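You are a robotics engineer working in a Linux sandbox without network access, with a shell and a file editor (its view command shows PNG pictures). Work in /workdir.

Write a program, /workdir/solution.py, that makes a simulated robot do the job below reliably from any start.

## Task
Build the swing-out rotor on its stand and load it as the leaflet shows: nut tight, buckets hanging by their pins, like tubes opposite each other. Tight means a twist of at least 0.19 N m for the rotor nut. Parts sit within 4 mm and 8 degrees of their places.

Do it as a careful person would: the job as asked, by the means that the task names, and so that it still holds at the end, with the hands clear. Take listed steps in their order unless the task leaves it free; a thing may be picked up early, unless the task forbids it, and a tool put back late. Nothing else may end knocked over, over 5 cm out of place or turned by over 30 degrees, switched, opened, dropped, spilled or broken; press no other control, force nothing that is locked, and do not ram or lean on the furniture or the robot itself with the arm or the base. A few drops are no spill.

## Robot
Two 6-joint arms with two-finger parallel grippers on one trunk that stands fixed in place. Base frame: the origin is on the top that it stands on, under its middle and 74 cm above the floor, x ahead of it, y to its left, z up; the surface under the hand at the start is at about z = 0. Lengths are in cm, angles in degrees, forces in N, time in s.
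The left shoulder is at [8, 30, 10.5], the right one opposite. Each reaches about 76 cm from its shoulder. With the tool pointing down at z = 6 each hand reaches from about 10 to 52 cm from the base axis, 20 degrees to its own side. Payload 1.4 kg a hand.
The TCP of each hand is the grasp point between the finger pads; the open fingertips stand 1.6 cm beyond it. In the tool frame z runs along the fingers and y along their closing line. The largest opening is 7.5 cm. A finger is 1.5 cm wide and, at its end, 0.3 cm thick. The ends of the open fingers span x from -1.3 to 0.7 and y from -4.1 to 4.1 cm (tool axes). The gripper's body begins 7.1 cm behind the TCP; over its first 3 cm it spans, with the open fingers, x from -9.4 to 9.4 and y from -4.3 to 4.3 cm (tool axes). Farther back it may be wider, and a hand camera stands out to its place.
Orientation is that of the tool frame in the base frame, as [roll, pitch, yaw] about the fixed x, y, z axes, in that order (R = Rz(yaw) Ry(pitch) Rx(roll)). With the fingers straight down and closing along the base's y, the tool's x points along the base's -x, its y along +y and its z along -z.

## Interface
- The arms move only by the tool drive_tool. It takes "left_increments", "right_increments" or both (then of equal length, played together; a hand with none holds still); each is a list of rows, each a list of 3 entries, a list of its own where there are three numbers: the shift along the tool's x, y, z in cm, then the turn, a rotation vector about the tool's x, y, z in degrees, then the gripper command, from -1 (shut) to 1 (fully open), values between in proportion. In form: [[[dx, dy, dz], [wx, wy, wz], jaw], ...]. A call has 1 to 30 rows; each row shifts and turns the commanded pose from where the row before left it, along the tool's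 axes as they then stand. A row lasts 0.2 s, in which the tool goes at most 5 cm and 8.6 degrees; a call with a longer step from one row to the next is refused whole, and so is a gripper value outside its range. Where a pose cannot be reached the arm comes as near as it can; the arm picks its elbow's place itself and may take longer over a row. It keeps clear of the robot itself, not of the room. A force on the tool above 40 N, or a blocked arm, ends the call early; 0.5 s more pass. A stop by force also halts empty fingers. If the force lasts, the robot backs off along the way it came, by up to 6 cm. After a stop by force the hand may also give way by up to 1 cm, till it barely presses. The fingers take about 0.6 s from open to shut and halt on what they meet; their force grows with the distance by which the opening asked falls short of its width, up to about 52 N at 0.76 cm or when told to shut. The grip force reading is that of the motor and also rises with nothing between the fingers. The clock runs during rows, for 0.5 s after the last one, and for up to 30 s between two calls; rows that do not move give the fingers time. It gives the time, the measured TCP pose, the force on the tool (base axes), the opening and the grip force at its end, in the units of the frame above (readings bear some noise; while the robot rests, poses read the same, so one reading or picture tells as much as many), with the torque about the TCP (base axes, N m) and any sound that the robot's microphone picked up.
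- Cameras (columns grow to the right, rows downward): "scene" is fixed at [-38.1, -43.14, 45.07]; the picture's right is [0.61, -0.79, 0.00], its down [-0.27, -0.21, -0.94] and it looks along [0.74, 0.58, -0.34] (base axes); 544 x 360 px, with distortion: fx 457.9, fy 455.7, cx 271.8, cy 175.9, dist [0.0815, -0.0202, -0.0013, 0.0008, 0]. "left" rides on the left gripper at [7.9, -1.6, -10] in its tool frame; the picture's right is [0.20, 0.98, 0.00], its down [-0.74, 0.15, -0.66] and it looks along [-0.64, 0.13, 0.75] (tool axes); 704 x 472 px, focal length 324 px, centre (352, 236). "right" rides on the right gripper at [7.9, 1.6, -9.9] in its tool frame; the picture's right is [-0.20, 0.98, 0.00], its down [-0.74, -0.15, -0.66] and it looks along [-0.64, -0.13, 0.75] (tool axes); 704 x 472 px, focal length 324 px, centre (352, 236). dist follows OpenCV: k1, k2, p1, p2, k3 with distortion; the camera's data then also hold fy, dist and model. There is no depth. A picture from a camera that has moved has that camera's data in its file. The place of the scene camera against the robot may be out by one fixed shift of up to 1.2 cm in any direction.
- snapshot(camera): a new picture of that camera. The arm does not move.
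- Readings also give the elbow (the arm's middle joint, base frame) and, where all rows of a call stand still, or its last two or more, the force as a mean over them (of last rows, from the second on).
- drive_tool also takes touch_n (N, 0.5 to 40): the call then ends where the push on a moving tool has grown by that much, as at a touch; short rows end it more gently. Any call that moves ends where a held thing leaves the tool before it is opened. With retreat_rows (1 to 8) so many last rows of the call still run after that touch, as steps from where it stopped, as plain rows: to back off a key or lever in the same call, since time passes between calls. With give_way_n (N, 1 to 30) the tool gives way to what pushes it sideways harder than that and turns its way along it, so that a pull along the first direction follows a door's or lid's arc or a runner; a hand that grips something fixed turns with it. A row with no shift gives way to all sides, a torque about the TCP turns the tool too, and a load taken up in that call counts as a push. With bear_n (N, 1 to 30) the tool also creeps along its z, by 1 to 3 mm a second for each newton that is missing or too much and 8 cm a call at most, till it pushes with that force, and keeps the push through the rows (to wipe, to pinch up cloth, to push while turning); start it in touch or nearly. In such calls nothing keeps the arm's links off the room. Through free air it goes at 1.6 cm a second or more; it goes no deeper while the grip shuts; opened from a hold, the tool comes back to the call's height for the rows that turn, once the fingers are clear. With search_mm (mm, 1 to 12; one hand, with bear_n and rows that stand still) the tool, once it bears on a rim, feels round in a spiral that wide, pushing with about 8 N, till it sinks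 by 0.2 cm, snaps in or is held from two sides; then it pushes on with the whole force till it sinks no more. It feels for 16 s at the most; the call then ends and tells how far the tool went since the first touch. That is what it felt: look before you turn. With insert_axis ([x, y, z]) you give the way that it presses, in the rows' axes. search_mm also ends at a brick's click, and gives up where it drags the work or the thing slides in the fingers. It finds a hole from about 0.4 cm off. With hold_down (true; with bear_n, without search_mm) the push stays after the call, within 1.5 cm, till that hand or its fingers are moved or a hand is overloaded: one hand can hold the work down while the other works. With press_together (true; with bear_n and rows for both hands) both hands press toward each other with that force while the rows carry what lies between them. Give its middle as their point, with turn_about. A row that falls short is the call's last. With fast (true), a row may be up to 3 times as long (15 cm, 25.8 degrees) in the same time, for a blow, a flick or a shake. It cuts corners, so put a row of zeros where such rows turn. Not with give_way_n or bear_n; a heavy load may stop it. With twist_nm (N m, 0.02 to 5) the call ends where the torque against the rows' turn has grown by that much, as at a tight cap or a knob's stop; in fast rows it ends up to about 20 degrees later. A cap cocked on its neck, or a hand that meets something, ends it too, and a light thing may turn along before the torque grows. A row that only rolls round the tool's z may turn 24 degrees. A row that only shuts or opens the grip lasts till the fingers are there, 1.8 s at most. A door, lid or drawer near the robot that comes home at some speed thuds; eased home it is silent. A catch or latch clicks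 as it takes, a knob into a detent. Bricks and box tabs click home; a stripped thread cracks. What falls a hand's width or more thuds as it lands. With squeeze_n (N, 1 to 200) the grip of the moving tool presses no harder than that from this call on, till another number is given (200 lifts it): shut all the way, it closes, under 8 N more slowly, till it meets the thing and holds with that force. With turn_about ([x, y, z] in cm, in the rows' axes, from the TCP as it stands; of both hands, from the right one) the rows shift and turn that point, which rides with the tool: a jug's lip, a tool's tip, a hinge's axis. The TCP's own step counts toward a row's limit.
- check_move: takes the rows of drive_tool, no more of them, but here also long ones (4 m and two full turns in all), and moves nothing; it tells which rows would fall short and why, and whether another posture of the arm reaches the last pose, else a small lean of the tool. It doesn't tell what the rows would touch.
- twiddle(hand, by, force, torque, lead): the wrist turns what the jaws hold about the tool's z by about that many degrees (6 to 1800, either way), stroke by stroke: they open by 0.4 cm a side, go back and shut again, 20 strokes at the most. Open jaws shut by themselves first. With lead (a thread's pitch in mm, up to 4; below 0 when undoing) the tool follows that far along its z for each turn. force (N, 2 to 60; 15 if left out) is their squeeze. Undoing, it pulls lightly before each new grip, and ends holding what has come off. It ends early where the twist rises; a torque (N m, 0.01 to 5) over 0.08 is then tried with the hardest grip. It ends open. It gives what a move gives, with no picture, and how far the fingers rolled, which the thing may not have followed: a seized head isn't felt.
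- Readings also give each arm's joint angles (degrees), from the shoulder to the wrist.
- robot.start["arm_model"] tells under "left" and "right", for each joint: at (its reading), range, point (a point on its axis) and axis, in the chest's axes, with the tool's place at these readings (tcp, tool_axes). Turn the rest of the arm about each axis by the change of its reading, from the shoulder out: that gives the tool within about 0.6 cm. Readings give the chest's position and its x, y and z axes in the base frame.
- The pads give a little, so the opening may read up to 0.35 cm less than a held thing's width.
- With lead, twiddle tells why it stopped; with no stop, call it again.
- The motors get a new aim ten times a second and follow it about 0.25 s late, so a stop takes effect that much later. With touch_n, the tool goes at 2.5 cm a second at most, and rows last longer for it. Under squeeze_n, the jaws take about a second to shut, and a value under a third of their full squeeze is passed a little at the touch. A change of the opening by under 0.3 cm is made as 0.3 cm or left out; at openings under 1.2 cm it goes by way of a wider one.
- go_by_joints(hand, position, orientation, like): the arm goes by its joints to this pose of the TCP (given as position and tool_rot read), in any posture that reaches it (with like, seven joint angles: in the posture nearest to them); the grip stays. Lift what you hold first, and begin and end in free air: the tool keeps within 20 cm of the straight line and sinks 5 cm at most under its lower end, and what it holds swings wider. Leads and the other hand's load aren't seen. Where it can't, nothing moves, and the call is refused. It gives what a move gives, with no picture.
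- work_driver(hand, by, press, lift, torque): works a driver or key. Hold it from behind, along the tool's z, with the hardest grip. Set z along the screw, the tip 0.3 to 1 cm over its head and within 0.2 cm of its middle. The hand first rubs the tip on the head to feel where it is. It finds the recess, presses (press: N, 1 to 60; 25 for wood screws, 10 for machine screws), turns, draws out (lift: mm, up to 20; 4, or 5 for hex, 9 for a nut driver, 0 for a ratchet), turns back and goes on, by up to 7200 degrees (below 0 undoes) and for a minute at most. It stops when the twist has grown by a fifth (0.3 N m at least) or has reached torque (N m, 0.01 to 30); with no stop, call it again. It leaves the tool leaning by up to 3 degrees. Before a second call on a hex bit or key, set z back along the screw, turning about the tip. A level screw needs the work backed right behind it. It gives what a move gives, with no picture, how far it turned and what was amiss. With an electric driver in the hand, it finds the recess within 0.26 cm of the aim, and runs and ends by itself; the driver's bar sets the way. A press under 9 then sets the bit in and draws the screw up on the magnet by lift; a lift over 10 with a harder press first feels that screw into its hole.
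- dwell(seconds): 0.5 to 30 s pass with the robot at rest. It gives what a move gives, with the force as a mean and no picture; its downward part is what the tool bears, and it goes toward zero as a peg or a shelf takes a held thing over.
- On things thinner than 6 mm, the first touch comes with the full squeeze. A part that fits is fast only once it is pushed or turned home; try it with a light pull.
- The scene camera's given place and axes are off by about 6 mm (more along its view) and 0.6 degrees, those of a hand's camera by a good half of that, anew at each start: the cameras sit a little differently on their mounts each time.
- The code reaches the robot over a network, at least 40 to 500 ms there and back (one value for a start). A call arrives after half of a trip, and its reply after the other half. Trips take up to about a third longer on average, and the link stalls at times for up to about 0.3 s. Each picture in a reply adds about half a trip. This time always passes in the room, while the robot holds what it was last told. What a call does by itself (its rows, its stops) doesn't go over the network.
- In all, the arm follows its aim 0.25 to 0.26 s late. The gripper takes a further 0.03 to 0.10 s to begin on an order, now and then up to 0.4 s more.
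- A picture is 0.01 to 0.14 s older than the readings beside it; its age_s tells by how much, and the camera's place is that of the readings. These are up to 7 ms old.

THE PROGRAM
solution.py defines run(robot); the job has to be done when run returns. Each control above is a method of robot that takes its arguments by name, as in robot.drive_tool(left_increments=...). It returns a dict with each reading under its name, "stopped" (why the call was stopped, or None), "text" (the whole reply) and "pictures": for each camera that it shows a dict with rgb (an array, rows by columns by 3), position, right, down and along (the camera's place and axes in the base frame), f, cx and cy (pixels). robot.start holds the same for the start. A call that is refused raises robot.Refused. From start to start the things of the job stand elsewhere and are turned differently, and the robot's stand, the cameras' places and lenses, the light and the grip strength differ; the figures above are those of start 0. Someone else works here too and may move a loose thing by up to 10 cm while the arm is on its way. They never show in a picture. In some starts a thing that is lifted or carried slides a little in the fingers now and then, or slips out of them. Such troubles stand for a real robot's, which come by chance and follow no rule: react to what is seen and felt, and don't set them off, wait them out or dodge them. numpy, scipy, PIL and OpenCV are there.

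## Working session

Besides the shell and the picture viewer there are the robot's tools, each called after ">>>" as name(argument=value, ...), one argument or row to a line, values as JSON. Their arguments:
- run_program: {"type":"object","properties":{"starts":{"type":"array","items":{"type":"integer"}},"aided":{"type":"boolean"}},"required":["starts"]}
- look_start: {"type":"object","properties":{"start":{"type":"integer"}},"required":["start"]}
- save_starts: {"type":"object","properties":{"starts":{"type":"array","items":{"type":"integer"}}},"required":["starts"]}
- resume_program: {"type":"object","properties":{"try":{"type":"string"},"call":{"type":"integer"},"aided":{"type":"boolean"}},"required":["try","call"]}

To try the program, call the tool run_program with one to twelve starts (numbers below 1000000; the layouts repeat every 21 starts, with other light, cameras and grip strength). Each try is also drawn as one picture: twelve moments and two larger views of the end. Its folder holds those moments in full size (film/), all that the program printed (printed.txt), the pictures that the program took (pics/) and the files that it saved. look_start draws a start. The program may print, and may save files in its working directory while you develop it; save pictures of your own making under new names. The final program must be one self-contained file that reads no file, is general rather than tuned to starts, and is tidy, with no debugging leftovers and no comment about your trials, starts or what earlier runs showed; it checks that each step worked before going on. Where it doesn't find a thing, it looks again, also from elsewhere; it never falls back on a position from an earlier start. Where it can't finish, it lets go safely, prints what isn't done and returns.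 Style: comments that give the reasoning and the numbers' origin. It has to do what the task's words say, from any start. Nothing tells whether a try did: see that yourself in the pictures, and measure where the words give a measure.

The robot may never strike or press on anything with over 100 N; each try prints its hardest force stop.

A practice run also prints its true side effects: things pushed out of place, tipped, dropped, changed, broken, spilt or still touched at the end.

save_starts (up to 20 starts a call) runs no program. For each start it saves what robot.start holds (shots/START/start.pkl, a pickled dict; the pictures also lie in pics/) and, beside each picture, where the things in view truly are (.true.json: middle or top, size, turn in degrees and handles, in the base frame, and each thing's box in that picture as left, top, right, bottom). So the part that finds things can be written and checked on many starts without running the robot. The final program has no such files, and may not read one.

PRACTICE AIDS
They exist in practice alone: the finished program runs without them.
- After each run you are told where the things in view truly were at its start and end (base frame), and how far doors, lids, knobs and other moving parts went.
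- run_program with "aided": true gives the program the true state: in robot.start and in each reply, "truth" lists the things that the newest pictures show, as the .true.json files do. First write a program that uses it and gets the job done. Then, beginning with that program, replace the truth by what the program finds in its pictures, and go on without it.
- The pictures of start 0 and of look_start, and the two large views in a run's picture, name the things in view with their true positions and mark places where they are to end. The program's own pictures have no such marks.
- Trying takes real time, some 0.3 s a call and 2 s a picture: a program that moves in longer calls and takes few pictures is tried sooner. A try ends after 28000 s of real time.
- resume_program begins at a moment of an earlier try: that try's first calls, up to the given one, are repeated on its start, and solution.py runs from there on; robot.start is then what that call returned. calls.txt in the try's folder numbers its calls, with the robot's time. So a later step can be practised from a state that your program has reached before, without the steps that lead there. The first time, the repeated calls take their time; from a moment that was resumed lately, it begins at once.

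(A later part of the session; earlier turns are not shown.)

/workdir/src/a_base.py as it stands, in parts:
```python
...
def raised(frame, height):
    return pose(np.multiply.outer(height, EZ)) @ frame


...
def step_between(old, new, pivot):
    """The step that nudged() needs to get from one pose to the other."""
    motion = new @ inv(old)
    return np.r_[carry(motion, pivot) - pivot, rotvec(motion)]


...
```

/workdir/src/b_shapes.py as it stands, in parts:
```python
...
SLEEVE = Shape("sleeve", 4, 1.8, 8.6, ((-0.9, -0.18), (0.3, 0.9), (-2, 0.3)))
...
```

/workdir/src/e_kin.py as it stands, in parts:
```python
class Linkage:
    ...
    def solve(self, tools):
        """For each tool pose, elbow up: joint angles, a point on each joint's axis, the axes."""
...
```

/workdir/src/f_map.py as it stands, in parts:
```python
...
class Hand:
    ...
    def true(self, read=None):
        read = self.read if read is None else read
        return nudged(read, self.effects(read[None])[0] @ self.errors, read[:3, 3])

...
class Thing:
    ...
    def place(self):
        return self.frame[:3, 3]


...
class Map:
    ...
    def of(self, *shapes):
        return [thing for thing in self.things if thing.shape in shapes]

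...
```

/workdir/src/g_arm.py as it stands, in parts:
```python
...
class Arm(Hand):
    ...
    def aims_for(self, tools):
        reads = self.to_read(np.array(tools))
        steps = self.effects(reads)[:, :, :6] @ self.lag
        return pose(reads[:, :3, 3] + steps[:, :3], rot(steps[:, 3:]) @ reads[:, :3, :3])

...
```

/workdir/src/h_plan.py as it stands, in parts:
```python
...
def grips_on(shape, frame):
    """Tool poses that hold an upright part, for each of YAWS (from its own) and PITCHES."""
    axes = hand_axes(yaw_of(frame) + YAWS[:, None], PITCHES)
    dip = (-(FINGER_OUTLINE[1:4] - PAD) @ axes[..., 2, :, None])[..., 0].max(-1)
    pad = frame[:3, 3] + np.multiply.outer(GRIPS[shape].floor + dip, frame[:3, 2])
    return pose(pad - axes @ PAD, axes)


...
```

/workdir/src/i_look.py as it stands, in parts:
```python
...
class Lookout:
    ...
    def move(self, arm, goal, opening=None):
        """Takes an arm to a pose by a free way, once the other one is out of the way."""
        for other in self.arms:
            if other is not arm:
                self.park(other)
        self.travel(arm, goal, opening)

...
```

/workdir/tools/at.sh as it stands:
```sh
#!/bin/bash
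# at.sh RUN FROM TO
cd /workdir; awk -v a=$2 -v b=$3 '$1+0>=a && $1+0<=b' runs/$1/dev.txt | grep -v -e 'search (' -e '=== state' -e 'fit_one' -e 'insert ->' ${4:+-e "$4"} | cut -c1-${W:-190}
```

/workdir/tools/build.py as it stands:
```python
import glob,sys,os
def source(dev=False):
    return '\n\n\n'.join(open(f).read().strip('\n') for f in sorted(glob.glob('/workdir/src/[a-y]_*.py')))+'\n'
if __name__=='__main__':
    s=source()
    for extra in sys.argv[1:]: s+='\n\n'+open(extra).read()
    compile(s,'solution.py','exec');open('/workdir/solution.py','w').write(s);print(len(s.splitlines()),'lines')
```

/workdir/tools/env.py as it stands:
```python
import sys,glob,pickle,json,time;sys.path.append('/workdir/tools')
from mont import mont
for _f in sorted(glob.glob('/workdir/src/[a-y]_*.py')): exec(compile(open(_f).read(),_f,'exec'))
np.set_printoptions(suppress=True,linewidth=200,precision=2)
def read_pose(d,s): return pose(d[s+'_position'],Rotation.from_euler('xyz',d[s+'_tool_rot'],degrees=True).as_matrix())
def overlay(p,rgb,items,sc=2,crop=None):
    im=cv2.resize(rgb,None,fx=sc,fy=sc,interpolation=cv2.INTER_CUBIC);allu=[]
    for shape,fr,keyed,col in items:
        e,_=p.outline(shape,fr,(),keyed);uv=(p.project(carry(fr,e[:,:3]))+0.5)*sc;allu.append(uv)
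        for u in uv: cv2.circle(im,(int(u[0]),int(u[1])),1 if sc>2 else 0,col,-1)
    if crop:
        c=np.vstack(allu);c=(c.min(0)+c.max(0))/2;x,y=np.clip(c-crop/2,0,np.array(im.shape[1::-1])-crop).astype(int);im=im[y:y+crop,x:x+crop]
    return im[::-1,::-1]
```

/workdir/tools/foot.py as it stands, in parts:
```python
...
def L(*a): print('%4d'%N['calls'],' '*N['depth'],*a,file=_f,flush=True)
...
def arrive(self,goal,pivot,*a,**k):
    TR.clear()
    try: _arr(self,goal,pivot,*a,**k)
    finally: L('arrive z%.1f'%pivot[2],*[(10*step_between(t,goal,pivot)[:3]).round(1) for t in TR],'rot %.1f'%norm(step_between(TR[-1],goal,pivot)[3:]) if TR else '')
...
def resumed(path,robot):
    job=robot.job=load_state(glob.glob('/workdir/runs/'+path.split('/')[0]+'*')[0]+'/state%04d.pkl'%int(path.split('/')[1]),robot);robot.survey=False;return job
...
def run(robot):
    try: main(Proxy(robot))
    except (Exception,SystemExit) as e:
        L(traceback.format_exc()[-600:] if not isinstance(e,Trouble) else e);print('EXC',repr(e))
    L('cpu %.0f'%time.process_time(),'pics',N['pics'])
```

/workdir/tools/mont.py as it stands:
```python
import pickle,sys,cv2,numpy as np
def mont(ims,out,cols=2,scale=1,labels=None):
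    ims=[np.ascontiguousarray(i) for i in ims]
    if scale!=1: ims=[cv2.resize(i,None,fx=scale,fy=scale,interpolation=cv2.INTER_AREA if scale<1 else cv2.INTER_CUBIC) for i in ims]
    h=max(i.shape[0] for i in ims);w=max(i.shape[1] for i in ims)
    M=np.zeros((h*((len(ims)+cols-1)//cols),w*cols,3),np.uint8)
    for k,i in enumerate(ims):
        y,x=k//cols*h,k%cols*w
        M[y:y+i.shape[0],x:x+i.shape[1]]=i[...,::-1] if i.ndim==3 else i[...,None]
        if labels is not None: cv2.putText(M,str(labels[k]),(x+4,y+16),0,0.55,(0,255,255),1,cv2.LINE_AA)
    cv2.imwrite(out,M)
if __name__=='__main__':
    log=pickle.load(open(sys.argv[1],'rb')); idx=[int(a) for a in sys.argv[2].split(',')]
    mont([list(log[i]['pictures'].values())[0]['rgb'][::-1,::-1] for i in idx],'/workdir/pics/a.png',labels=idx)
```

View /workdir/pics/show.png

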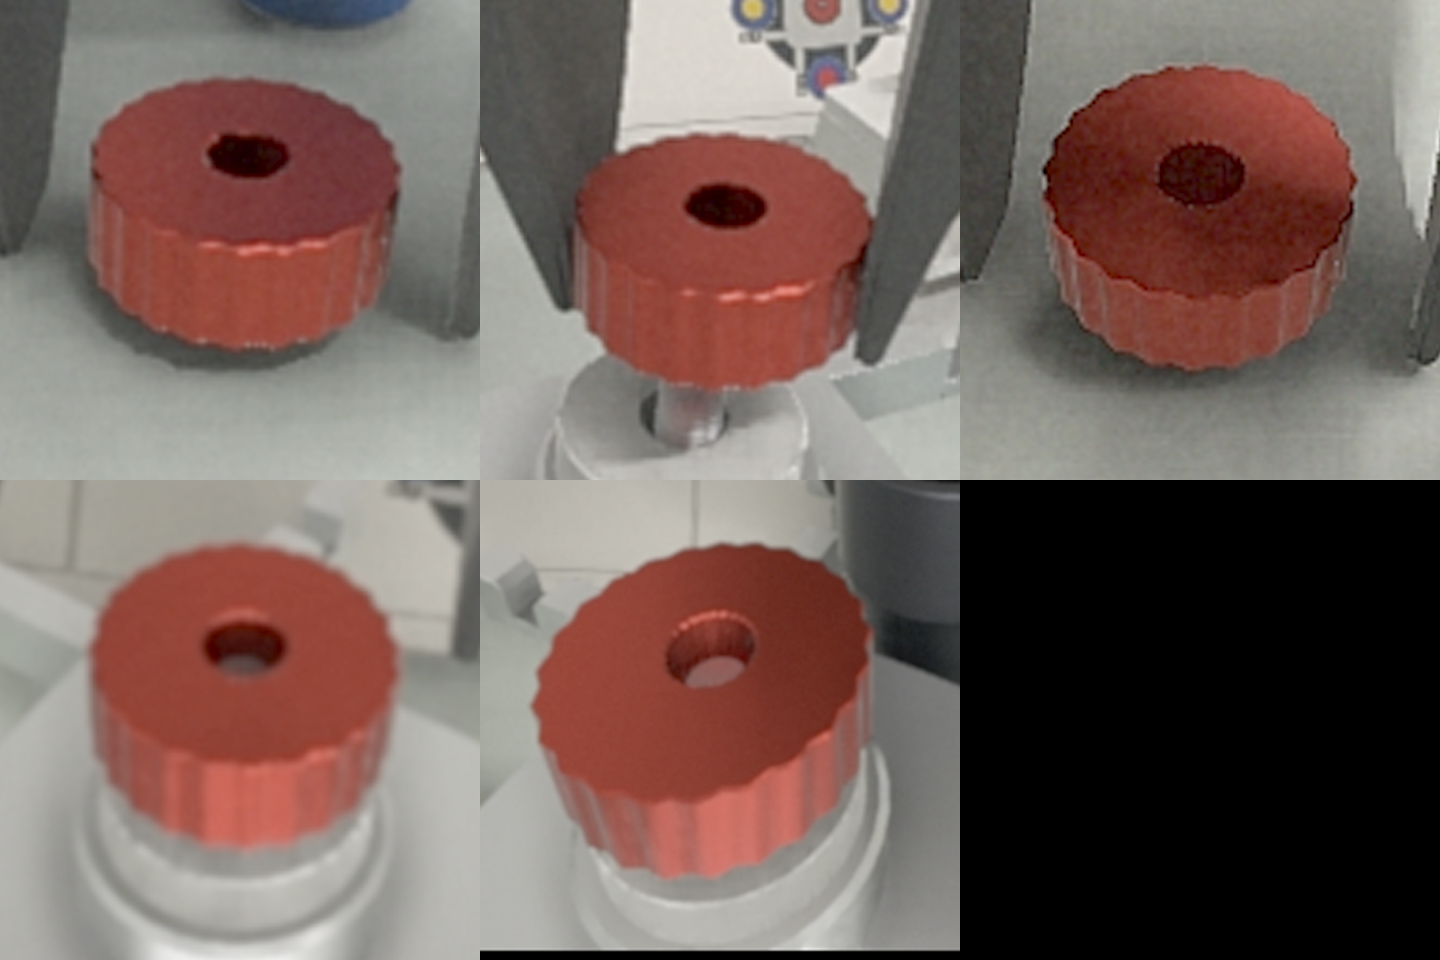

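```bash
cd /workdir && python3 tools/show.py 026_start5 195 196 197 -w 2; tools/at.sh 026_start5 670 700; tools/at.sh 026_start5 840 900 | tail -42; tools/at.sh 026_start6 695 712
```

```text
 672    lower -> True rel [-0.11  0.07  0.07] tilt 0.1 twist 0.0 F [1.9, -0.9, 1.5]
 675    look#146 l [True, True, True, None] rot q0.84 s0.40 x5 | buc q0.93 s0.47 x12 | sle q0.84 s0.52 x3 | sle q0.90 s1.00 x57 | yel q0.90 s0.67 x55 | red q0.92 s0.70 x56 | red q0.77 s0.75 
 675   let_go L seat(bucket [34.9  7.8  3.5]) [0. 0. 0.] ->  
 675   plan sleeve[ 30.4 -11.6   0. ] seat(bucket [31.5 20.2  3.6]) -> (9.08,L,(26,5),seat(bucket [31.5 20.2  3.6])) 
 677    look#147 l [True] sle q0.88 s1.00 x2
 680    arrive z9.0 [-3.7 -0.2  0.7] [-3.7  5.6 -8.6] rot 1.6
 680   pick L sleeve[ 30.5 -11.6   0. ] (26,5) !! the left hand is held back
 682  recover ->  
 682   plan sleeve[ 30.5 -11.6   0. ] seat(bucket [31.5 20.2  3.6]) -> (8.05,L,(30,5),seat(bucket [31.5 20.2  3.6])) 
 684    look#148 l [True] sle q0.89 s1.00 x11
 687    arrive z9.0 [-2.4  4.6 -4.2] [ -3.9   5.  -12.4] rot 1.9
 687   pick L sleeve[ 30.5 -11.7   0. ] (30,5) !! the left hand is held back
 689  recover ->  
 689   plan sleeve[ 30.5 -11.7   0. ] seat(bucket [31.5 20.2  3.6]) -> (7.97,L,(22,6),seat(bucket [31.5 20.2  3.6])) 
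 691    look#149 l [True] sle q0.86 s0.95 x7
 694    arrive z9.0 [ -4.4   5.4 -13.6] [-2.   2.  -7.3] rot 1.3
 695    look#150 l [True] sle q0.85 s1.00 x1
 697    arrive z9.0 [ 0.8  2.3 -0.2] [-3.8  3.  -6.5] rot 1.4
 698    look#151 l [True] sle q0.87 s1.00 x1
 700    arrive z9.0 [-1.9  1.9 -2.7] [-1.6  4.  -6.2] rot 1.3
 843     sight ->  rel [-6.54  3.45  8.59] tilt 3.5 twist 0.0 F [-0.2, -0.9, -1.4]
 844    bring -> [0. 0. 0.] posture [63. 47. 24.  2. 38.]
 845     look#187 r [True, None, None, True, None] rot q0.76 s0.33 x3 | yel q0.69 s0.72 x5
 845    sight ->  rel [-0.13  0.01  8.73] tilt 0.6 twist -0.0 F [-1.7, -4.7, -4.4]
 847    arrive z12.5 [-3.7 -5.8  4.5] [ 4.3  4.7 10. ] rot 2.4
 847   insert R seat(sleeve [27.  12.3  4.1]) !! the right hand is held back
 849  recover ->  
 851     look#188 r [True, True, True, True, None] rot q0.82 s0.44 x1 | yel q0.77 s0.70 x21 | buc q0.63 s0.26 x4 | sle q0.78 s0.26 x49 | yel q0.79 s0.70 x2 | sle q0.83 s0.31 x12
 851    sight ->  rel [-5.27  3.08  8.91] tilt 0.4 twist 0.0 F [1.7, 2.2, 1.6]
 852   bring -> [0. 0. 0.] posture [64. 46. 25.  1. 35.]
 853    look#189 r [True, None, None, True, None] rot q0.82 s0.32 x13 | yel q0.66 s0.72 x4
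 853   sight ->  rel [-0.23  0.42  9.14] tilt 0.6 twist 0.0 F [-3.5, -4.0, -4.3]
 857   arrive z12.5 [ 3.9  5.5 10.6] [-0.1  1.8 -0.3] [-0.8 -1.5 -2.6] [-0.  -0.2  2.3] rot 0.1
 858    look#190 r [True, None, None, True, None] rot q0.80 s0.33 x2 | yel q0.68 s0.72 x1
 858   sight ->  rel [-0.09 -0.19  8.08] tilt 0.3 twist 0.0 F [3.2, 4.1, 2.3]
 859   arrive z12.5 [ 0.  -0.4 -1.1] rot 0.4
 860    look#191 r [True, None, None, True, None] rot q0.81 s0.34 x0 | yel q0.66 s0.72 x1
 860   sight ->  rel [0.03 0.07 8.4 ] tilt 0.2 twist 0.0 F [1.2, 3.7, 1.9]
 861   lower -> True rel [-0.11  0.22  7.27] tilt 0.4 twist -0.0 F [1.4, 4.0, 2.2]
 867   lower -> True rel [-0.28  0.08  0.19] tilt 0.4 twist 0.0 F [1.6, 3.2, 1.1]
 870   look#192 r [True, True, None, True, None] rot q0.78 s0.47 x1 | buc q0.89 s0.11 x18 | sle q0.95 s0.40 x48 | yel q0.85 s0.60 x14 | buc q0.93 s0.13 x2 | sle q0.77 s0.47 x4
 870  let_go R seat(sleeve [26.8 12.4  4.2]) [0. 0. 0.] ->  
 870   plan red tube[ 45.6 -25.7   0.7] seat(sleeve [31.5 20.2  4.1]) -> (2.55,R,(0,11),seat(sleeve [31.5 20.2  4.1])) 
 872    look#193 r [True] red q0.90 s0.29 x7
 874    look#194 r [True] red q0.81 s0.67 x7
 877    arrive z12.3 [ 2.8 -0.6 -9. ] [-1.   0.9 -0.8] rot 0.2
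 878    look#195 r [True] red q0.91 s0.68 x10
 879    arrive z12.3 [-0.1 -0.2  0.2] rot 0.1
 880    look#196 r [True] red q0.81 s0.68 x5
 882   pick R red tube[ 45.1 -25.7   7.4] (0,11) -> True gap 2.11 posture [ 6. 39. 19.  5. 52.]
 884      look#197 r [True, None, None, True, None] rot q0.86 s0.15 x3 | red q0.78 s0.69 x99 | sle q0.84 s0.21 x1 | red q0.75 s0.68 x12 | sle q0.87 s0.21 x0
 884     sight ->  rel [-12.18  -1.85   7.98] tilt 9.9 twist 0.0 F [-0.1, -0.3, 0.7]
 885    bring R seat(sleeve [31.5 20.2  4.1]) !! the right arm fell short
 885   insert R seat(sleeve [31.5 20.2  4.1]) !! the right arm fell short
 887  recover ->  
 887   bring R seat(sleeve [31.5 20.2  4.1]) !! the red tube cannot be brought to its place in this grip
 887  insert R seat(sleeve [31.5 20.2  4.1]) !! the red tube cannot be brought to its place in this grip
 889  recover ->  
 889   bring R seat(sleeve [31.5 20.2  4.1]) !! the red tube cannot be brought to its place in this grip
 889  insert R seat(sleeve [31.5 20.2  4.1]) !! the red tube cannot be brought to its place in this grip
 889  the red tube cannot be brought to its place in this grip
 889  cpu 62 pics 198
 696    look#161 l [True, True, True, True, None] rot q0.75 s0.21 x6 | buc q0.89 s0.35 x5 | sle q0.85 s0.50 x18 | yel q0.75 s0.58 x4
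 696   let_go L seat(sleeve [35.6 11.3  4.2]) [0. 0. 0.] ->  
 696   plan red tube[ 40.9 -13.6   0.6] seat(sleeve [39.  19.7  4.3]) -> (4.33,L,(29,9),seat(sleeve [39.  19.7  4.3])) 
 698    look#162 l [True] red q0.95 s0.36 x8
 700    look#163 l [True] red q0.78 s0.52 x11
 703    arrive z12.4 [ 1.9 -0.4 -1.3] [  0.5   0.3 -10.4] rot 1.0
 703   pick L red tube[ 40.8 -13.5   0.6] (29,9) !! the left hand is held back
 705  recover ->  
 705   plan red tube[ 40.8 -13.5   0.6] seat(sleeve [39.  19.7  4.3]) -> (1.74,L,(31,9),seat(sleeve [39.  19.7  4.3])) 
 707    look#164 l [True] red q0.95 s0.39 x10
 709    look#165 l [True] red q0.63 s0.70 x12
 712    arrive z12.4 [-1.2 -1.2  4.3] [-0.4 -0.6  0.2] rot 0.2
```

View /workdir/pics/show.png

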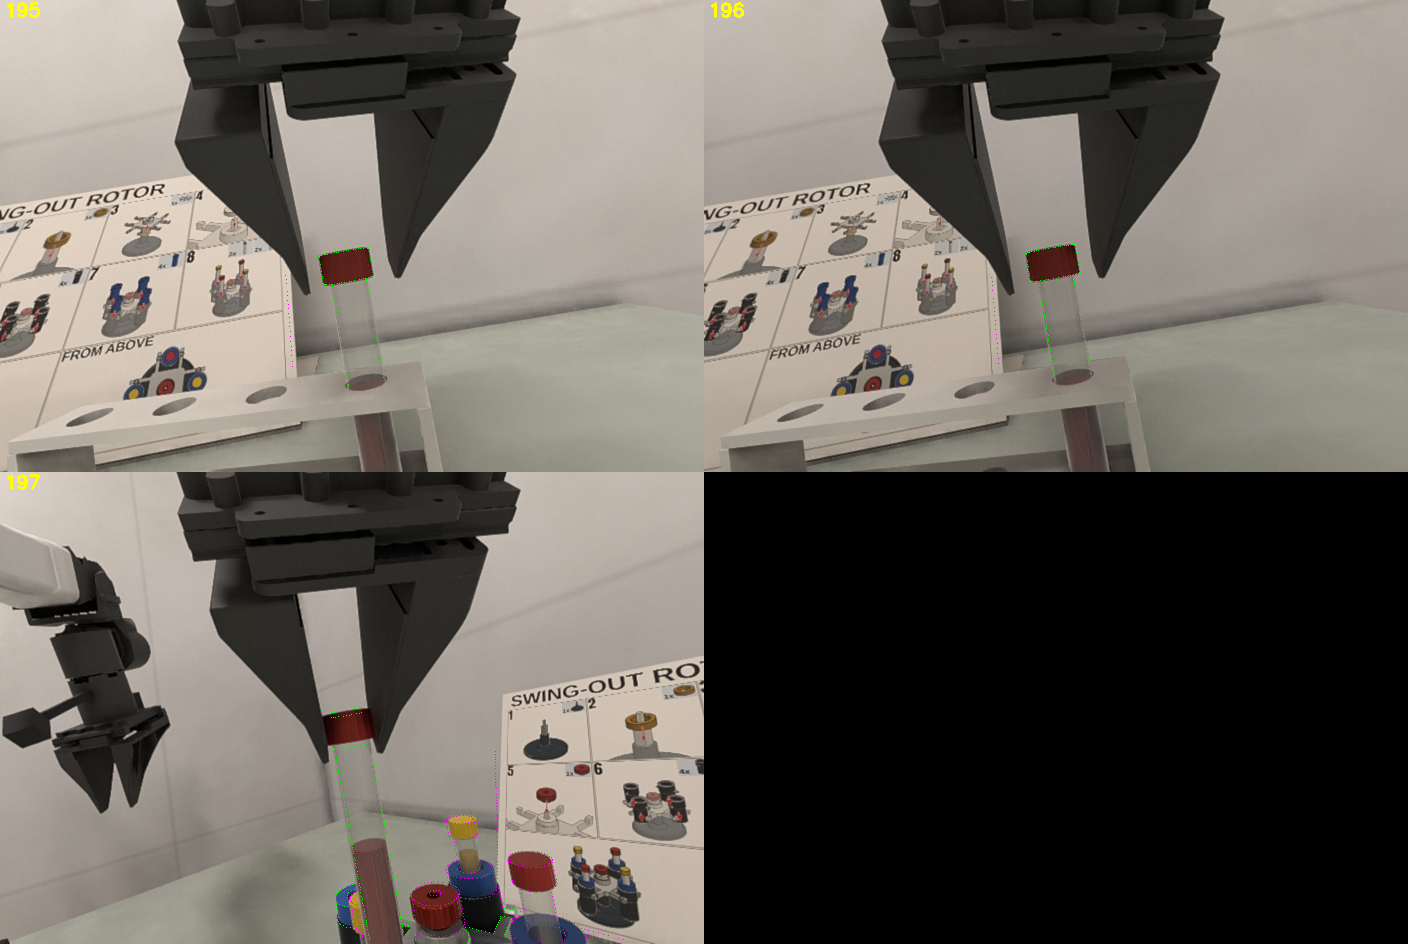

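```bash
cd /workdir && ls runs/026_start5/state* | tail -12; cat > /tmp/exp.py <<'X'
def main(robot):
    job=resumed('026_start5/0675',robot)
    arm=job.arms[0];thing=[t for t in job.world.of(SLEEVE) if not t.seat and t.place[1]<-5][0]
    J=lambda T: arm.linkage.solve(T[None])[0][0]
    def rep(tag):
        L(tag,'aim-read',(J(arm.aim)-J(arm.read)).round(2),'lag',(arm.lag*arm.linkage.sign).round(2),'q',J(arm.read).round(1),'F',arm.reply['left_contact_force'],'miss',(10*step_between(arm.true(),goal,goal[:3,3])[:3]).round(1))
    goal=grips_on(SLEEVE,thing.frame)[26,5]
    job.move(arm,raised(goal,2.55),5.1);rep('moved');L(arm.reply['text'][:900]);L(arm.linkage.range.T)
    for k in range(5):
        try: arm.arrive(goal,goal[:3,3],0.001,tries=1)
        except Trouble as e: L(e)
        rep('arrived');L(arm.reply['text'][:200].replace('\n',' | '))
        if k in(1,3):
            arm.run([arm.aim]*10);rep('waited')
    arm.lag*=0
    aim=arm.aims_for([goal])[0]
    for z in [1,2,3,4,3,2,1.5,1,0.5,0,0.5,1,1.5,2,1.5,1,0.5,0]:
        arm.run([raised(aim,z)]*2);rep('z%.1f'%z)
X
python3 tools/build.py tools/foot.py /tmp/exp.py
```

```text
runs/026_start5/state0493.pkl
runs/026_start5/state0521.pkl
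runs/026_start5/state0587.pkl
runs/026_start5/state0632.pkl
runs/026_start5/state0675.pkl
runs/026_start5/state0682.pkl
runs/026_start5/state0689.pkl
runs/026_start5/state0724.pkl
runs/026_start5/state0764.pkl
runs/026_start5/state0800.pkl
runs/026_start5/state0828.pkl
runs/026_start5/state0870.pkl
2092 lines
```

>>> resume_program(
  try="026_start5",
  call=675,
)

```text
start 5: the program ran to its end; ended at 1487 s after 1 calls; force stops 0; side effects: none; picture: runs/027_start5/film.png
truly, at the start (base frame, cm): rotor stand middle [33.1, 14.1, 6.3], turned 105.0 degrees; collar middle [15.0, 4.6, 0.6], turned -137.0 degrees; rotor middle [27.9, 38.3, 1.3], turned 101.0 degrees; thick washer middle [39.8, -33.3, 0.4], turned -111.0 degrees; swing bucket middle [9.6, 51.3, 4.0], turned 49.0 degrees; tube sleeve middle [30.3, -11.4, 4.3], turned -112.0 degrees; yellow tube middle [46.4, -12.5, 6.6], turned -94.0 degrees; swing bucket middle [24.7, 57.4, 4.0], turned -157.0 degrees; tube sleeve middle [23.9, -6.3, 4.3], turned 61.0 degrees; red tube middle [45.4, -25.6, 6.6], turned -94.0 degrees; swing bucket middle [53.8, 35.2, 4.0], turned -138.0 degrees; tube sleeve middle [35.0, -1.2, 4.3], turned 32.0 degrees; yellow tube middle [46.1, -16.8, 6.6], turned -94.0 degrees; swing bucket middle [43.9, 29.8, 4.0], turned -121.0 degrees; tube sleeve middle [28.3, -23.4, 4.3], turned -112.0 degrees; red tube middle [45.7, -21.2, 6.6], turned -94.0 degrees
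truly, at the end (base frame, cm): rotor stand middle [33.1, 14.1, 6.3], turned 105.0 degrees; rotor middle [33.1, 14.1, 9.1], turned 15.0 degrees; thick washer middle [33.1, 14.1, 10.8], turned -49.0 degrees; swing bucket middle [39.3, 15.6, 6.7], turned 15.0 degrees; tube sleeve middle [30.3, -11.4, 4.3], turned -112.0 degrees; yellow tube middle [46.4, -12.5, 6.6], turned -94.0 degrees; swing bucket middle [34.8, 7.9, 6.7], turned 105.0 degrees; tube sleeve middle [39.3, 15.6, 7.8], turned 110.0 degrees; red tube middle [45.4, -25.6, 6.6], turned -94.0 degrees; swing bucket middle [26.9, 12.4, 6.7], turned -164.0 degrees; tube sleeve middle [34.8, 7.9, 7.8], turned 44.0 degrees; yellow tube middle [46.1, -16.8, 6.6], turned -94.0 degrees; swing bucket middle [31.4, 20.2, 6.7], turned 104.0 degrees; tube sleeve middle [28.3, -23.4, 4.3], turned -112.0 degrees; red tube middle [45.7, -21.2, 6.6], turned -94.0 degrees; rotor nut middle [33.1, 14.1, 12.1], turned 50.0 degrees
EXC Trouble('the left arm fell short')
```

```bash
cd /workdir && cat $(ls -d runs/* | tail -1)/dev.txt | cut -c1-220
```

```text
 676  the left arm fell short
 676  cpu 1 pics 0
```

```bash
cd /workdir && sed -i 's/thing=\[t for t in job.world.of(SLEEVE) if not t.seat and t.place\[1\]<-5\]\[0\]/thing=min(job.world.of(SLEEVE),key=lambda t:norm(t.place-(30.5,-11.6,0)))/' /tmp/exp.py && grep -n "thing=" /tmp/exp.py && python3 tools/build.py tools/foot.py /tmp/exp.py
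```

```text
3:    arm=job.arms[0];thing=min(job.world.of(SLEEVE),key=lambda t:norm(t.place-(30.5,-11.6,0)))
2092 lines
```

>>> resume_program(
  try="026_start5",
  call=675,
)

```text
start 5: the program ran to its end; ended at 1542 s after 26 calls; force stops 0; side effects: none; picture: runs/028_start5/film.png
truly, at the start (base frame, cm): rotor stand middle [33.1, 14.1, 6.3], turned 105.0 degrees; collar middle [15.0, 4.6, 0.6], turned -137.0 degrees; rotor middle [27.9, 38.3, 1.3], turned 101.0 degrees; thick washer middle [39.8, -33.3, 0.4], turned -111.0 degrees; swing bucket middle [9.6, 51.3, 4.0], turned 49.0 degrees; tube sleeve middle [30.3, -11.4, 4.3], turned -112.0 degrees; yellow tube middle [46.4, -12.5, 6.6], turned -94.0 degrees; swing bucket middle [24.7, 57.4, 4.0], turned -157.0 degrees; tube sleeve middle [23.9, -6.3, 4.3], turned 61.0 degrees; red tube middle [45.4, -25.6, 6.6], turned -94.0 degrees; swing bucket middle [53.8, 35.2, 4.0], turned -138.0 degrees; tube sleeve middle [35.0, -1.2, 4.3], turned 32.0 degrees; yellow tube middle [46.1, -16.8, 6.6], turned -94.0 degrees; swing bucket middle [43.9, 29.8, 4.0], turned -121.0 degrees; tube sleeve middle [28.3, -23.4, 4.3], turned -112.0 degrees; red tube middle [45.7, -21.2, 6.6], turned -94.0 degrees
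truly, at the end (base frame, cm): rotor stand middle [33.1, 14.1, 6.3], turned 105.0 degrees; rotor middle [33.1, 14.1, 9.1], turned 15.0 degrees; thick washer middle [33.1, 14.1, 10.8], turned -49.0 degrees; swing bucket middle [39.3, 15.6, 6.7], turned 15.0 degrees; tube sleeve middle [30.3, -11.4, 4.3], turned -112.0 degrees; yellow tube middle [46.4, -12.5, 6.6], turned -94.0 degrees; swing bucket middle [34.8, 7.9, 6.7], turned 105.0 degrees; tube sleeve middle [39.3, 15.6, 7.8], turned 110.0 degrees; red tube middle [45.4, -25.6, 6.6], turned -94.0 degrees; swing bucket middle [26.9, 12.4, 6.7], turned -164.0 degrees; tube sleeve middle [34.8, 7.9, 7.8], turned 44.0 degrees; yellow tube middle [46.1, -16.8, 6.6], turned -94.0 degrees; swing bucket middle [31.4, 20.2, 6.7], turned 104.0 degrees; tube sleeve middle [28.3, -23.4, 4.3], turned -112.0 degrees; red tube middle [45.7, -21.2, 6.6], turned -94.0 degrees; rotor nut middle [33.1, 14.1, 12.1], turned 50.0 degrees
```

```bash
cd /workdir && cat $(ls -d runs/* | tail -1)/dev.txt | cut -c1-220
```

```text
 676  moved aim-read [-0.75 -2.03  3.46 -2.43 -0.63 -1.57] lag [-1.37 -0.95  2.99 -2.27 -0.72 -1.62] q [58.3 42.8 47.7 71.6 87.7  1.9] F [3.4, -6.2, 2.6] miss [ -4.9  -1.7 -19.2]
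 676  time_s: 1487.2
left_position: [30.41, -11.01, 11.5]
left_tool_rot: [-177.1, 17.9, 123.7]
left_contact_force: [3.4, -6.2, 2.6]
left_ft_torque: [0.02, 0.0, 0.02]
left_finger_gap: 5.05
left_grip_force: 0.1
left_joint angles: [58.3, 42.9, 0.0, 47.4, 71.7, 87.7, 1.9]
left_elbow: [16.51, 13.0, 29.79]
right_position: [17.85, -46.54, 21.51]
right_tool_rot: [178.9, 18.4, 126.8]
right_contact_force: [1.0, -0.4, 1.8]
right_ft_torque: [-0.05, 0.04, -0.04]
right_finger_gap: 3.94
right_grip_force: 0.1
right_joint angles: [-55.4, -18.0, 0.0, 98.2, 81.5, 88.2, -2.0]
right_elbow: [2.49, -24.89, 35.59]
left joints allow a turn about the tool's z of: [120.0, -120.0]
chest position: [0.0, -0.01, 10.5]
chest axes: [[1.0, 0.0, 0.0], [0.0, 1.0, 0.0], [0.0, 0.0, 1.0]]
 676  [[-148.  -88.    2.  -88.    2. -118.]
 [ 173.  118.  175.   88.  178.  118.]]
 677  arrive z9.0 [-3.8 -0.1  0.6] rot 0.5
 677  arrived aim-read [-0.84 -1.7   4.12 -2.85 -0.16 -0.99] lag [-0.83 -1.85  3.   -3.   -0.14 -0.99] q [58.4 41.  55.4 65.1 87.3  1.3] F [1.6, -4.9, 0.9] miss [-3.8 -0.1  0.6]
 677  time_s: 1492.3 | left_position: [30.27, -11.2, 9.53] | left_tool_rot: [-176.8, 18.5, 123.0] | left_contact_force: [1.6, -4.9, 0.9] | left_ft_torque: [0.04, -0.01, 0.0] | left_finger_gap: 5.05 | left_grip_force: 0
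 678  arrive z9.0 [-3.   5.7 -6.6] rot 1.4
 678  arrived aim-read [-0.94 -2.14  4.84 -3.16 -0.36 -0.94] lag [-0.95 -2.23  3.   -3.   -0.32 -0.93] q [59.1 40.5 54.8 64.6 88.   1.9] F [1.4, -3.9, 1.1] miss [-3.   5.7 -6.6]
 678  time_s: 1497.4 | left_position: [30.18, -11.75, 10.28] | left_tool_rot: [-177.3, 20.1, 123.0] | left_contact_force: [1.4, -3.9, 1.1] | left_ft_torque: [0.04, 0.02, -0.01] | left_finger_gap: 5.05 | left_grip_force
 679  waited aim-read [-0.94 -2.14  4.84 -3.16 -0.36 -0.94] lag [-0.95 -2.23  3.   -3.   -0.32 -0.93] q [59.1 40.5 54.8 64.6 88.   1.9] F [2.9, -3.6, 1.4] miss [-3.   5.7 -6.6]
 680  arrive z9.0 [-4.4  4.4 -8.1] rot 1.5
 680  arrived aim-read [-0.76 -2.27  4.75 -3.2  -0.38 -0.97] lag [-0.77 -2.37  3.   -3.   -0.33 -0.97] q [58.7 40.2 54.9 64.6 87.8  2. ] F [2.5, -4.4, 0.9] miss [-4.4  4.4 -8.1]
 680  time_s: 1505.4 | left_position: [30.33, -11.61, 10.43] | left_tool_rot: [-177.1, 20.2, 123.4] | left_contact_force: [2.5, -4.4, 0.9] | left_ft_torque: [0.02, 0.0, 0.01] | left_finger_gap: 5.05 | left_grip_force: 
 681  arrive z9.0 [-2.1  4.6 -6. ] rot 1.6
 681  arrived aim-read [-0.8  -1.89  3.37 -2.25 -0.26 -0.93] lag [-0.8  -1.96  3.   -2.23 -0.21 -0.92] q [59.  39.7 56.2 63.7 87.7  1.9] F [3.3, -4.9, 2.8] miss [-2.1  4.6 -6. ]
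 681  time_s: 1510.5 | left_position: [30.1, -11.64, 10.22] | left_tool_rot: [-177.0, 20.3, 123.1] | left_contact_force: [3.3, -4.9, 2.8] | left_ft_torque: [0.04, 0.01, -0.03] | left_finger_gap: 5.05 | left_grip_force:
 682  waited aim-read [-0.8  -1.89  3.37 -2.25 -0.26 -0.93] lag [-0.8  -1.96  3.   -2.23 -0.21 -0.92] q [59.  39.7 56.2 63.7 87.7  1.9] F [1.6, -4.9, 1.0] miss [-2.1  4.6 -6. ]
 683  arrive z9.0 [-0.4  2.3 -8. ] rot 0.8
 683  arrived aim-read [-0.89 -1.76  4.4  -3.01 -0.26 -1.05] lag [-0.9  -1.87  3.   -3.   -0.24 -1.05] q [59.  40.  55.2 65.2 87.8  2.1] F [2.4, -2.1, 1.5] miss [-0.4  2.3 -8. ]
 683  time_s: 1518.5 | left_position: [29.93, -11.41, 10.41] | left_tool_rot: [-177.1, 19.5, 123.2] | left_contact_force: [2.4, -2.1, 1.5] | left_ft_torque: [0.06, 0.02, 0.01] | left_finger_gap: 5.05 | left_grip_force:
 684  z1.0 aim-read [-0.63 -0.56  3.27 -2.06 -0.03 -0.74] lag [-0. -0.  0. -0. -0. -0.] q [59.6 41.1 50.4 69.1 87.9  2.7] F [-2.6, 5.4, -2.6] miss [  3.9   5.6 -20.2]
 685  z2.0 aim-read [-0.61 -1.25  4.6  -2.71 -0.03 -0.73] lag [-0. -0.  0. -0. -0. -0.] q [59.6 42.5 45.6 72.5 87.9  2.7] F [3.1, -3.7, 2.5] miss [  3.4   6.8 -30.7]
 686  z3.0 aim-read [-0.65 -1.18  4.49 -2.68 -0.01 -0.67] lag [-0. -0.  0. -0. -0. -0.] q [59.6 43.3 41.8 75.5 87.8  2.6] F [-2.8, 4.8, -2.9] miss [  4.2   6.4 -40.5]
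 687  z4.0 aim-read [-0.64 -1.71  5.55 -3.1  -0.01 -0.66] lag [-0. -0.  0. -0. -0. -0.] q [59.6 45.1 36.2 79.2 87.8  2.6] F [-2.3, 5.3, -2.7] miss [  4.    7.2 -50.6]
 688  z3.0 aim-read [-0.67 -3.2   5.92 -3.68 -0.04 -0.71] lag [-0. -0.  0. -0. -0. -0.] q [59.6 45.4 40.3 76.5 87.9  2.7] F [3.6, -4.7, 2.6] miss [  4.3   6.  -30.6]
 689  z2.0 aim-read [-0.65 -3.04  5.5  -3.52 -0.03 -0.69] lag [-0. -0.  0. -0. -0. -0.] q [59.6 44.3 44.7 73.3 87.9  2.7] F [3.7, -4.9, 2.0] miss [  3.9   5.9 -20.3]
 690  z1.5 aim-read [-0.64 -2.79  5.07 -3.33 -0.03 -0.68] lag [-0. -0.  0. -0. -0. -0.] q [59.6 43.7 46.9 71.7 87.8  2.7] F [3.7, -5.9, 1.5] miss [  3.9   5.6 -15.4]
 691  z1.0 aim-read [-0.67 -2.89  5.35 -3.52 -0.04 -0.71] lag [-0. -0.  0. -0. -0. -0.] q [59.6 43.5 48.3 70.5 87.9  2.7] F [3.7, -4.3, 1.4] miss [  3.8   6.  -11. ]
 692  z0.5 aim-read [-0.69 -2.52  4.46 -3.   -0.04 -0.73] lag [-0. -0.  0. -0. -0. -0.] q [59.6 42.8 50.8 68.7 87.9  2.7] F [2.6, -5.9, 2.2] miss [ 4.   5.6 -5. ]
 693  z0.0 aim-read [-0.73 -2.39  4.21 -2.87 -0.06 -0.77] lag [-0. -0.  0. -0. -0. -0.] q [59.7 42.5 52.5 67.3 87.9  2.8] F [3.6, -4.7, 1.1] miss [4.3 5.6 0.1]
 694  z0.5 aim-read [-0.69 -2.19  3.59 -2.25  0.05 -0.73] lag [-0. -0.  0. -0. -0. -0.] q [59.6 42.5 51.6 67.9 87.8  2.7] F [0.5, -0.2, -1.6] miss [ 4.2  5.9 -3.7]
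 695  z1.0 aim-read [-0.69 -1.81  3.02 -1.86  0.04 -0.73] lag [-0. -0.  0. -0. -0. -0.] q [59.6 42.4 50.6 68.9 87.8  2.7] F [-1.0, 1.0, -1.1] miss [ 4.5  5.6 -9.1]
 696  z1.5 aim-read [-0.7  -1.56  3.71 -2.4   0.02 -0.73] lag [-0. -0.  0. -0. -0. -0.] q [59.6 42.5 48.3 70.8 87.8  2.7] F [-0.9, 2.8, -2.6] miss [  4.7   5.6 -19.1]
 697  z2.0 aim-read [-0.68 -1.21  4.26 -2.4  -0.02 -0.7 ] lag [-0. -0.  0. -0. -0. -0.] q [59.6 42.5 45.9 72.2 87.8  2.7] F [-1.8, 3.4, -1.3] miss [  3.7   7.3 -29.5]
 698  z1.5 aim-read [-0.69 -1.65  5.09 -3.09 -0.01 -0.71] lag [-0. -0.  0. -0. -0. -0.] q [59.6 42.5 46.9 71.5 87.8  2.7] F [1.1, -2.2, 2.3] miss [  3.8   7.2 -24.7]
 699  z1.0 aim-read [-0.68 -1.96  4.55 -2.95  0.03 -0.71] lag [-0. -0.  0. -0. -0. -0.] q [59.6 42.5 49.1 70.  87.8  2.7] F [2.3, -3.2, 2.2] miss [  4.2   6.1 -14.8]
 700  z0.5 aim-read [-0.65 -2.15  4.52 -3.13  0.06 -0.69] lag [-0. -0.  0. -0. -0. -0.] q [59.6 42.5 50.7 68.8 87.8  2.7] F [2.1, -4.1, 0.7] miss [ 4.2  5.3 -8.1]
 701  z0.0 aim-read [-0.66 -2.36  4.37 -2.96  0.06 -0.7 ] lag [-0. -0.  0. -0. -0. -0.] q [59.6 42.5 52.4 67.4 87.8  2.7] F [2.2, -2.7, 0.8] miss [ 3.9  5.6 -0.8]
 701  cpu 1 pics 0
```

```bash
cd /workdir && cat > tools/st.py <<'X'
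exec(open('/workdir/tools/env.py').read())
def load(path):
    class U(pickle.Unpickler):
        def persistent_load(s,k): return globals()[k[1]] if k[0]=='C' else [v for v in globals().values() if isinstance(v,Shape) and v.name==k[1]][0]
    return U(open(path,'rb')).load()
X
cat > /tmp/a.py <<'X'
exec(open('/workdir/tools/st.py').read())
for run in sys.argv[1:]:
  print(run)
  for f in sorted(glob.glob('/workdir/runs/%s/state*.pkl'%run)):
    job=load(f);o=[]
    for a in job.arms:
        s=step_between(a.read,a.aim,a.read[:3,3])
        o.append('%s d%s r%s lag%s'%(a.read[:3,3].round(0),(10*s[:3]).round(0),s[3:].round(1),a.lag.round(1)))
    print(f[-8:-4],o[0],'|',o[1].split(' d')[1])
X
python3 /tmp/a.py 026_start5 026_start6 | tr -s ' ' | cut -c1-200
```

```text
026_start5
0050 [33. 14. 15.] d[-3. -1. -0.] r[-0.5 0. -0.7] lag[0. 0. 0. 0. 0. 0.] | [-3. 1. -1.] r[ 0.1 0. -0. ] lag[0. 0. 0. 0. 0. 0.]
0086 [33. 14. 10.] d[ 4. -1. 6.] r[-0.5 -0.8 0.1] lag[ 0.1 -0.2 0.1 -0.4 -0. -0. ] | [-3. 1. -1.] r[ 0.1 0. -0. ] lag[0. 0. 0. 0. 0. 0.]
0120 [33. 14. 13.] d[2. 2. 1.] r[ 0.2 -0.7 0.4] lag[ 0.2 -0.2 0.1 -0.4 0.8 -0.2] | [-3. 1. -1.] r[ 0.1 0. -0. ] lag[0. 0. 0. 0. 0. 0.]
0173 [18. 47. 22.] d[-0. -1. -2.] r[-0.3 0.2 0.7] lag[ 0.2 -0.2 0.1 -0.4 0.8 -0.2] | [ 2. -1. -4.] r[-0.8 0.1 -0.4] lag[-0.3 -0.6 1.1 -1.1 0.4 -0.2]
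0210 [33. 14. 16.] d[ 2. -0. 0.] r[-0.1 0.3 -0.5] lag[ 0.2 0.2 0.7 -0.9 -0.1 -0.2] | [ 4. -1. -1.] r[0.4 0.1 0.3] lag[-0.3 -0.6 1.1 -1.1 0.4 -0.2]
0399 [33. 15. 16.] d[ 4. 4. -4.] r[-0.1 0.2 -0.6] lag[ 1.3 -0.6 2. -1.9 -0.2 1.3] | [ 4. -1. -1.] r[0.4 0.1 0.3] lag[-0.3 -0.6 1.1 -1.1 0.4 -0.2]
0438 [39. 16. 13.] d[ 3. 8. -5.] r[-0.2 -0.1 -0. ] lag[ 1.4 -0.5 2.2 -2.3 -0.5 1.4] | [ 4. -1. -1.] r[0.4 0.1 0.3] lag[-0.3 -0.6 1.1 -1.1 0.4 -0.2]
0493 [34. 8. 14.] d[ 4. 7. -7.] r[-0.1 -0.5 -0.1] lag[ 1.1 -1.2 2.9 -2.6 -0.2 1.3] | [ 4. -1. -1.] r[0.4 0.1 0.3] lag[-0.3 -0.6 1.1 -1.1 0.4 -0.2]
0521 [31. 21. 13.] d[ 4. 7. -7.] r[ 0.1 -0.4 -0.2] lag[ 1.5 0.2 2.5 -2.6 -0. 1.8] | [ 4. -1. -1.] r[0.4 0.1 0.3] lag[-0.3 -0.6 1.1 -1.1 0.4 -0.2]
0587 [27. 12. 13.] d[ 7. 5. -6.] r[-0.3 -0.6 -0.2] lag[ 2. -0.2 2.9 -3. -0.7 2.1] | [ 4. -1. -1.] r[0.4 0.1 0.3] lag[-0.3 -0.6 1.1 -1.1 0.4 -0.2]
0632 [39. 16. 15.] d[ 4. 8. -4.] r[-0.2 -0.4 -0.3] lag[ 1.6 -0.8 3. -2.9 -0.7 1.6] | [ 4. -1. -1.] r[0.4 0.1 0.3] lag[-0.3 -0.6 1.1 -1.1 0.4 -0.2]
0675 [34. 8. 15.] d[ 6. 6. -2.] r[-0.2 -0.4 -0.2] lag[ 1.4 -0.9 3. -2.3 -0.7 1.6] | [ 4. -1. -1.] r[0.4 0.1 0.3] lag[-0.3 -0.6 1.1 -1.1 0.4 -0.2]
0682 [ 30. -12. 13.] d[ 4. 6. -10.] r[ 0.6 0.3 -0.1] lag[ 0.8 -2. 3. -3. -0. 0.9] | [ 4. -1. -1.] r[0.4 0.1 0.3] lag[-0.3 -0.6 1.1 -1.1 0.4 -0.2]
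0689 [ 30. -12. 13.] d[ 3. 7. -11.] r[ 0.5 0.3 -0.1] lag[ 0.8 -2.9 3. -3. -0. 1. ] | [ 4. -1. -1.] r[0.4 0.1 0.3] lag[-0.3 -0.6 1.1 -1.1 0.4 -0.2]
0724 [31. 20. 16.] d[ 6. 5. -3.] r[-0.1 -0.2 -0.2] lag[ 1.8 -0.4 2. -2.1 -0.9 1.6] | [ 4. -1. -1.] r[0.4 0.1 0.3] lag[-0.3 -0.6 1.1 -1.1 0.4 -0.2]
0764 [17. 47. 22.] d[ 6. 7. -3.] r[ 0.6 -0.3 0.3] lag[ 1.8 -0.4 2. -2.1 -0.9 1.6] | [1. 0. 6.] r[ 0.5 -0.2 0.3] lag[-0.3 -1.3 1. -1.1 0.9 -0.6]
0800 [39. 16. 19.] d[ 5. 5. -1.] r[ 0. -0.6 -0.3] lag[ 1.6 -0.4 2.4 -2.5 -1.6 1.3] | [-2. 2. -2.] r[ 0.4 0.3 -0.1] lag[-0.3 -1.3 1. -1.1 0.9 -0.6]
0828 [18. 47. 22.] d[ 6. 6. -5.] r[0. 0.1 0.4] lag[ 1.6 -0.4 2.4 -2.5 -1.6 1.3] | [ 0. -1. 1.] r[-0.1 0.3 0.1] lag[-0.3 -0.9 0.5 -0.8 0.4 -0.4]
0870 [18. 47. 22.] d[ 6. 6. -5.] r[0. 0.1 0.4] lag[ 1.6 -0.4 2.4 -2.5 -1.6 1.3] | [-0. 2. -2.] r[-0.2 0.4 0.3] lag[-0.1 -1.3 1. -1. 0.4 -0.5]
026_start6
0050 [33. 17. 15.] d[-2. 2. -1.] r[ 0.3 -0.1 0.6] lag[0. 0. 0. 0. 0. 0.] | [-2. 1. -2.] r[ 0.2 0.2 -0.2] lag[0. 0. 0. 0. 0. 0.]
0075 [33. 17. 10.] d[ 2. -1. 4.] r[-0.4 -0.8 0.2] lag[-0. -0.8 1.1 -1. -0.1 -0.4] | [-2. 1. -2.] r[ 0.2 0.2 -0.2] lag[0. 0. 0. 0. 0. 0.]
0109 [33. 17. 13.] d[0. 0. 2.] r[-0.2 -0.4 -0.2] lag[-0. -1.1 0.8 -0.8 0.2 -0.1] | [-2. 1. -2.] r[ 0.2 0.2 -0.2] lag[0. 0. 0. 0. 0. 0.]
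0134 [33. 17. 14.] d[ 0. -1. 0.] r[ 0.1 -0.6 0.2] lag[-0.1 -0.4 1. -0.9 0.3 -0.3] | [-2. 1. -2.] r[ 0.2 0.2 -0.2] lag[0. 0. 0. 0. 0. 0.]
0168 [33. 17. 16.] d[ 1. -2. -0.] r[0.1 0.1 0.2] lag[-0.1 0.1 1.1 -1. -0.1 -0.4] | [-2. 1. -2.] r[ 0.2 0.2 -0.2] lag[0. 0. 0. 0. 0. 0.]
0349 [33. 17. 16.] d[ 0. -1. -2.] r[ 0.3 0.4 -0.9] lag[-0. -0.4 1.3 -1. 0.1 0.1] | [-2. 1. -2.] r[ 0.2 0.2 -0.2] lag[0. 0. 0. 0. 0. 0.]
0381 [36. 11. 14.] d[ 1. -1. 1.] r[-0.2 -0.9 -0.3] lag[-0.2 -0.8 0.9 -1.1 0.2 0.1] | [-2. 1. -2.] r[ 0.2 0.2 -0.2] lag[0. 0. 0. 0. 0. 0.]
0415 [39. 20. 13.] d[ 1. -3. 1.] r[-0.4 -0.7 0.2] lag[-0.4 -0.5 1.1 -1.5 0.1 -0.5] | [-2. 1. -2.] r[ 0.2 0.2 -0.2] lag[0. 0. 0. 0. 0. 0.]
0455 [27. 14. 13.] d[ 4. 1. -2.] r[ 0.3 -0.4 0.4] lag[ 0.3 0.4 1.3 -1.6 0. -0.1] | [-2. 1. -2.] r[ 0.2 0.2 -0.2] lag[0. 0. 0. 0. 0. 0.]
0490 [30. 23. 14.] d[ 2. -1. -3.] r[ 0.1 -0. -0.2] lag[ 0.3 0.5 1.4 -2.2 -0.5 0.3] | [-2. 1. -2.] r[ 0.2 0.2 -0.2] lag[0. 0. 0. 0. 0. 0.]
0521 [36. 12. 15.] d[3. 0. 2.] r[-0. -0.5 0.2] lag[ 0.3 -0.3 1.4 -1.4 -0.1 -0. ] | [-2. 1. -2.] r[ 0.2 0.2 -0.2] lag[0. 0. 0. 0. 0. 0.]
0543 [39. 20. 15.] d[ 2. -1. 1.] r[ 0.2 -0.6 -0.2] lag[-0.1 -0.6 1.2 -1.6 0.1 0.1] | [-2. 1. -2.] r[ 0.2 0.2 -0.2] lag[0. 0. 0. 0. 0. 0.]
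0607 [18. 48. 22.] d[ 1. -1. -1.] r[0.3 0.1 0.5] lag[-0.1 -0.6 1.2 -1.6 0.1 0.1] | [ 1. -2. 4.] r[ 0.6 -0.2 0.2] lag[-0.2 -1.6 2.2 -2.1 0.3 -0.7]
0631 [18. 48. 22.] d[ 1. -1. -1.] r[0.3 0.1 0.5] lag[-0.1 -0.6 1.2 -1.6 0.1 0.1] | [ 1. -0. 3.] r[0.4 0.2 0.1] lag[-0.4 -0.1 1.3 -1.2 0.4 -0.4]
0665 [31. 23. 15.] d[ 2. -0. -1.] r[ 0.1 -0.6 0.1] lag[-0.1 -0.6 1.5 -1.6 0.2 -0.1] | [ 1. -1. -0.] r[0.3 0.1 0.3] lag[-0.4 -0.1 1.3 -1.2 0.4 -0.4]
0696 [36. 12. 19.] d[ 4. -2. -4.] r[ 0.3 0.2 -0.2] lag[ 0.1 -0.7 1.8 -1.9 -0.2 0.2] | [ 1. -1. -0.] r[0.3 0.1 0.3] lag[-0.4 -0.1 1.3 -1.2 0.4 -0.4]
0705 [ 40. -13. 14.] d[ 4. -1. -8.] r[0.7 0.1 0. ] lag[ 0.1 0.2 0.4 -0.9 0.1 0.3] | [ 1. -1. -0.] r[0.3 0.1 0.3] lag[-0.4 -0.1 1.3 -1.2 0.4 -0.4]
0733 [38. 20. 19.] d[ 3. -1. -3.] r[ 0.3 -0.1 0.2] lag[-0.4 -0.4 1.2 -1.4 0.3 0.2] | [ 1. -1. -0.] r[0.3 0.1 0.3] lag[-0.4 -0.1 1.3 -1.2 0.4 -0.4]
0761 [18. 48. 22.] d[-0. -1. -1.] r[ 0.6 -0.2 0.9] lag[-0.4 -0.4 1.2 -1.4 0.3 0.2] | [ 3. -0. -1.] r[ 0. -0.1 0.1] lag[-0.1 -1.3 1.7 -1.5 -0. -0.3]
```

```bash
cd /workdir && ls runs/026_start5 | grep -v -e '^p[0-9]' -e '^look' -e '^state'; sed -n '215,224p' runs/026_start5/calls.txt | cut -c1-420; tools/at.sh 026_start5 210 400 | grep arrive | cut -c1-100
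```

```text
calls.txt
dev.txt
film
film.png
log.pkl
pics
printed.txt
solution.py
215 444.6 s drive_tool
216 446.9 s drive_tool
217 449.0 s drive_tool
218 451.1 s drive_tool
219 453.2 s drive_tool
220 455.1 s drive_tool
221 456.6 s drive_tool
222 461.1 s drive_tool
223 461.3 s snapshot
224 466.7 s drive_tool
 216   arrive z12.1 [1.1 0.8 2.9] [-0.6  0.6 -1.7] rot 0.2
 224   arrive z12.0 [0.9 1.  0.9] rot 0.1
 232   arrive z12.0 [-0.9 -0.2  0.7] rot 0.1
 241   arrive z11.9 [-0.   1.3 -2.7] [ 0.7  0.2 -1.7] rot 0.2
 249   arrive z11.9 [-0.2 -0.5  2.5] rot 0.5
 257   arrive z11.8 [0.5 0.  1.2] rot 0.3
 265   arrive z11.8 [-0.6  1.  -2.2] rot 0.2
 274   arrive z11.7 [ 1.5 -0.5  1.3] [-0.7  0.7 -2. ] rot 0.4
 283   arrive z11.7 [ 1.4  1.2 -1.8] [ 0.2  0.9 -0.2] rot 0.2
 292   arrive z11.7 [-0.6  1.3 -2. ] [ 0.3 -1.2  1.4] rot 0.4
 300   arrive z11.6 [-0.2  0.9 -0.4] rot 0.3
 308   arrive z11.6 [-1.2  0.4 -1.8] rot 0.3
 316   arrive z11.6 [0.8 0.1 0.9] rot 0.2
 324   arrive z11.5 [-0.6 -0.4 -0.6] rot 0.1
 332   arrive z11.5 [ 0.7 -0.2  1.2] rot 0.3
 355   arrive z11.5 [-0.8  1.6 -2.6] [ 0.5 -0.3  3.2] rot 0.4
 378   arrive z11.4 [-1.8 -2.6  1.9] [1.3 0.1 0.3] rot 0.1
```

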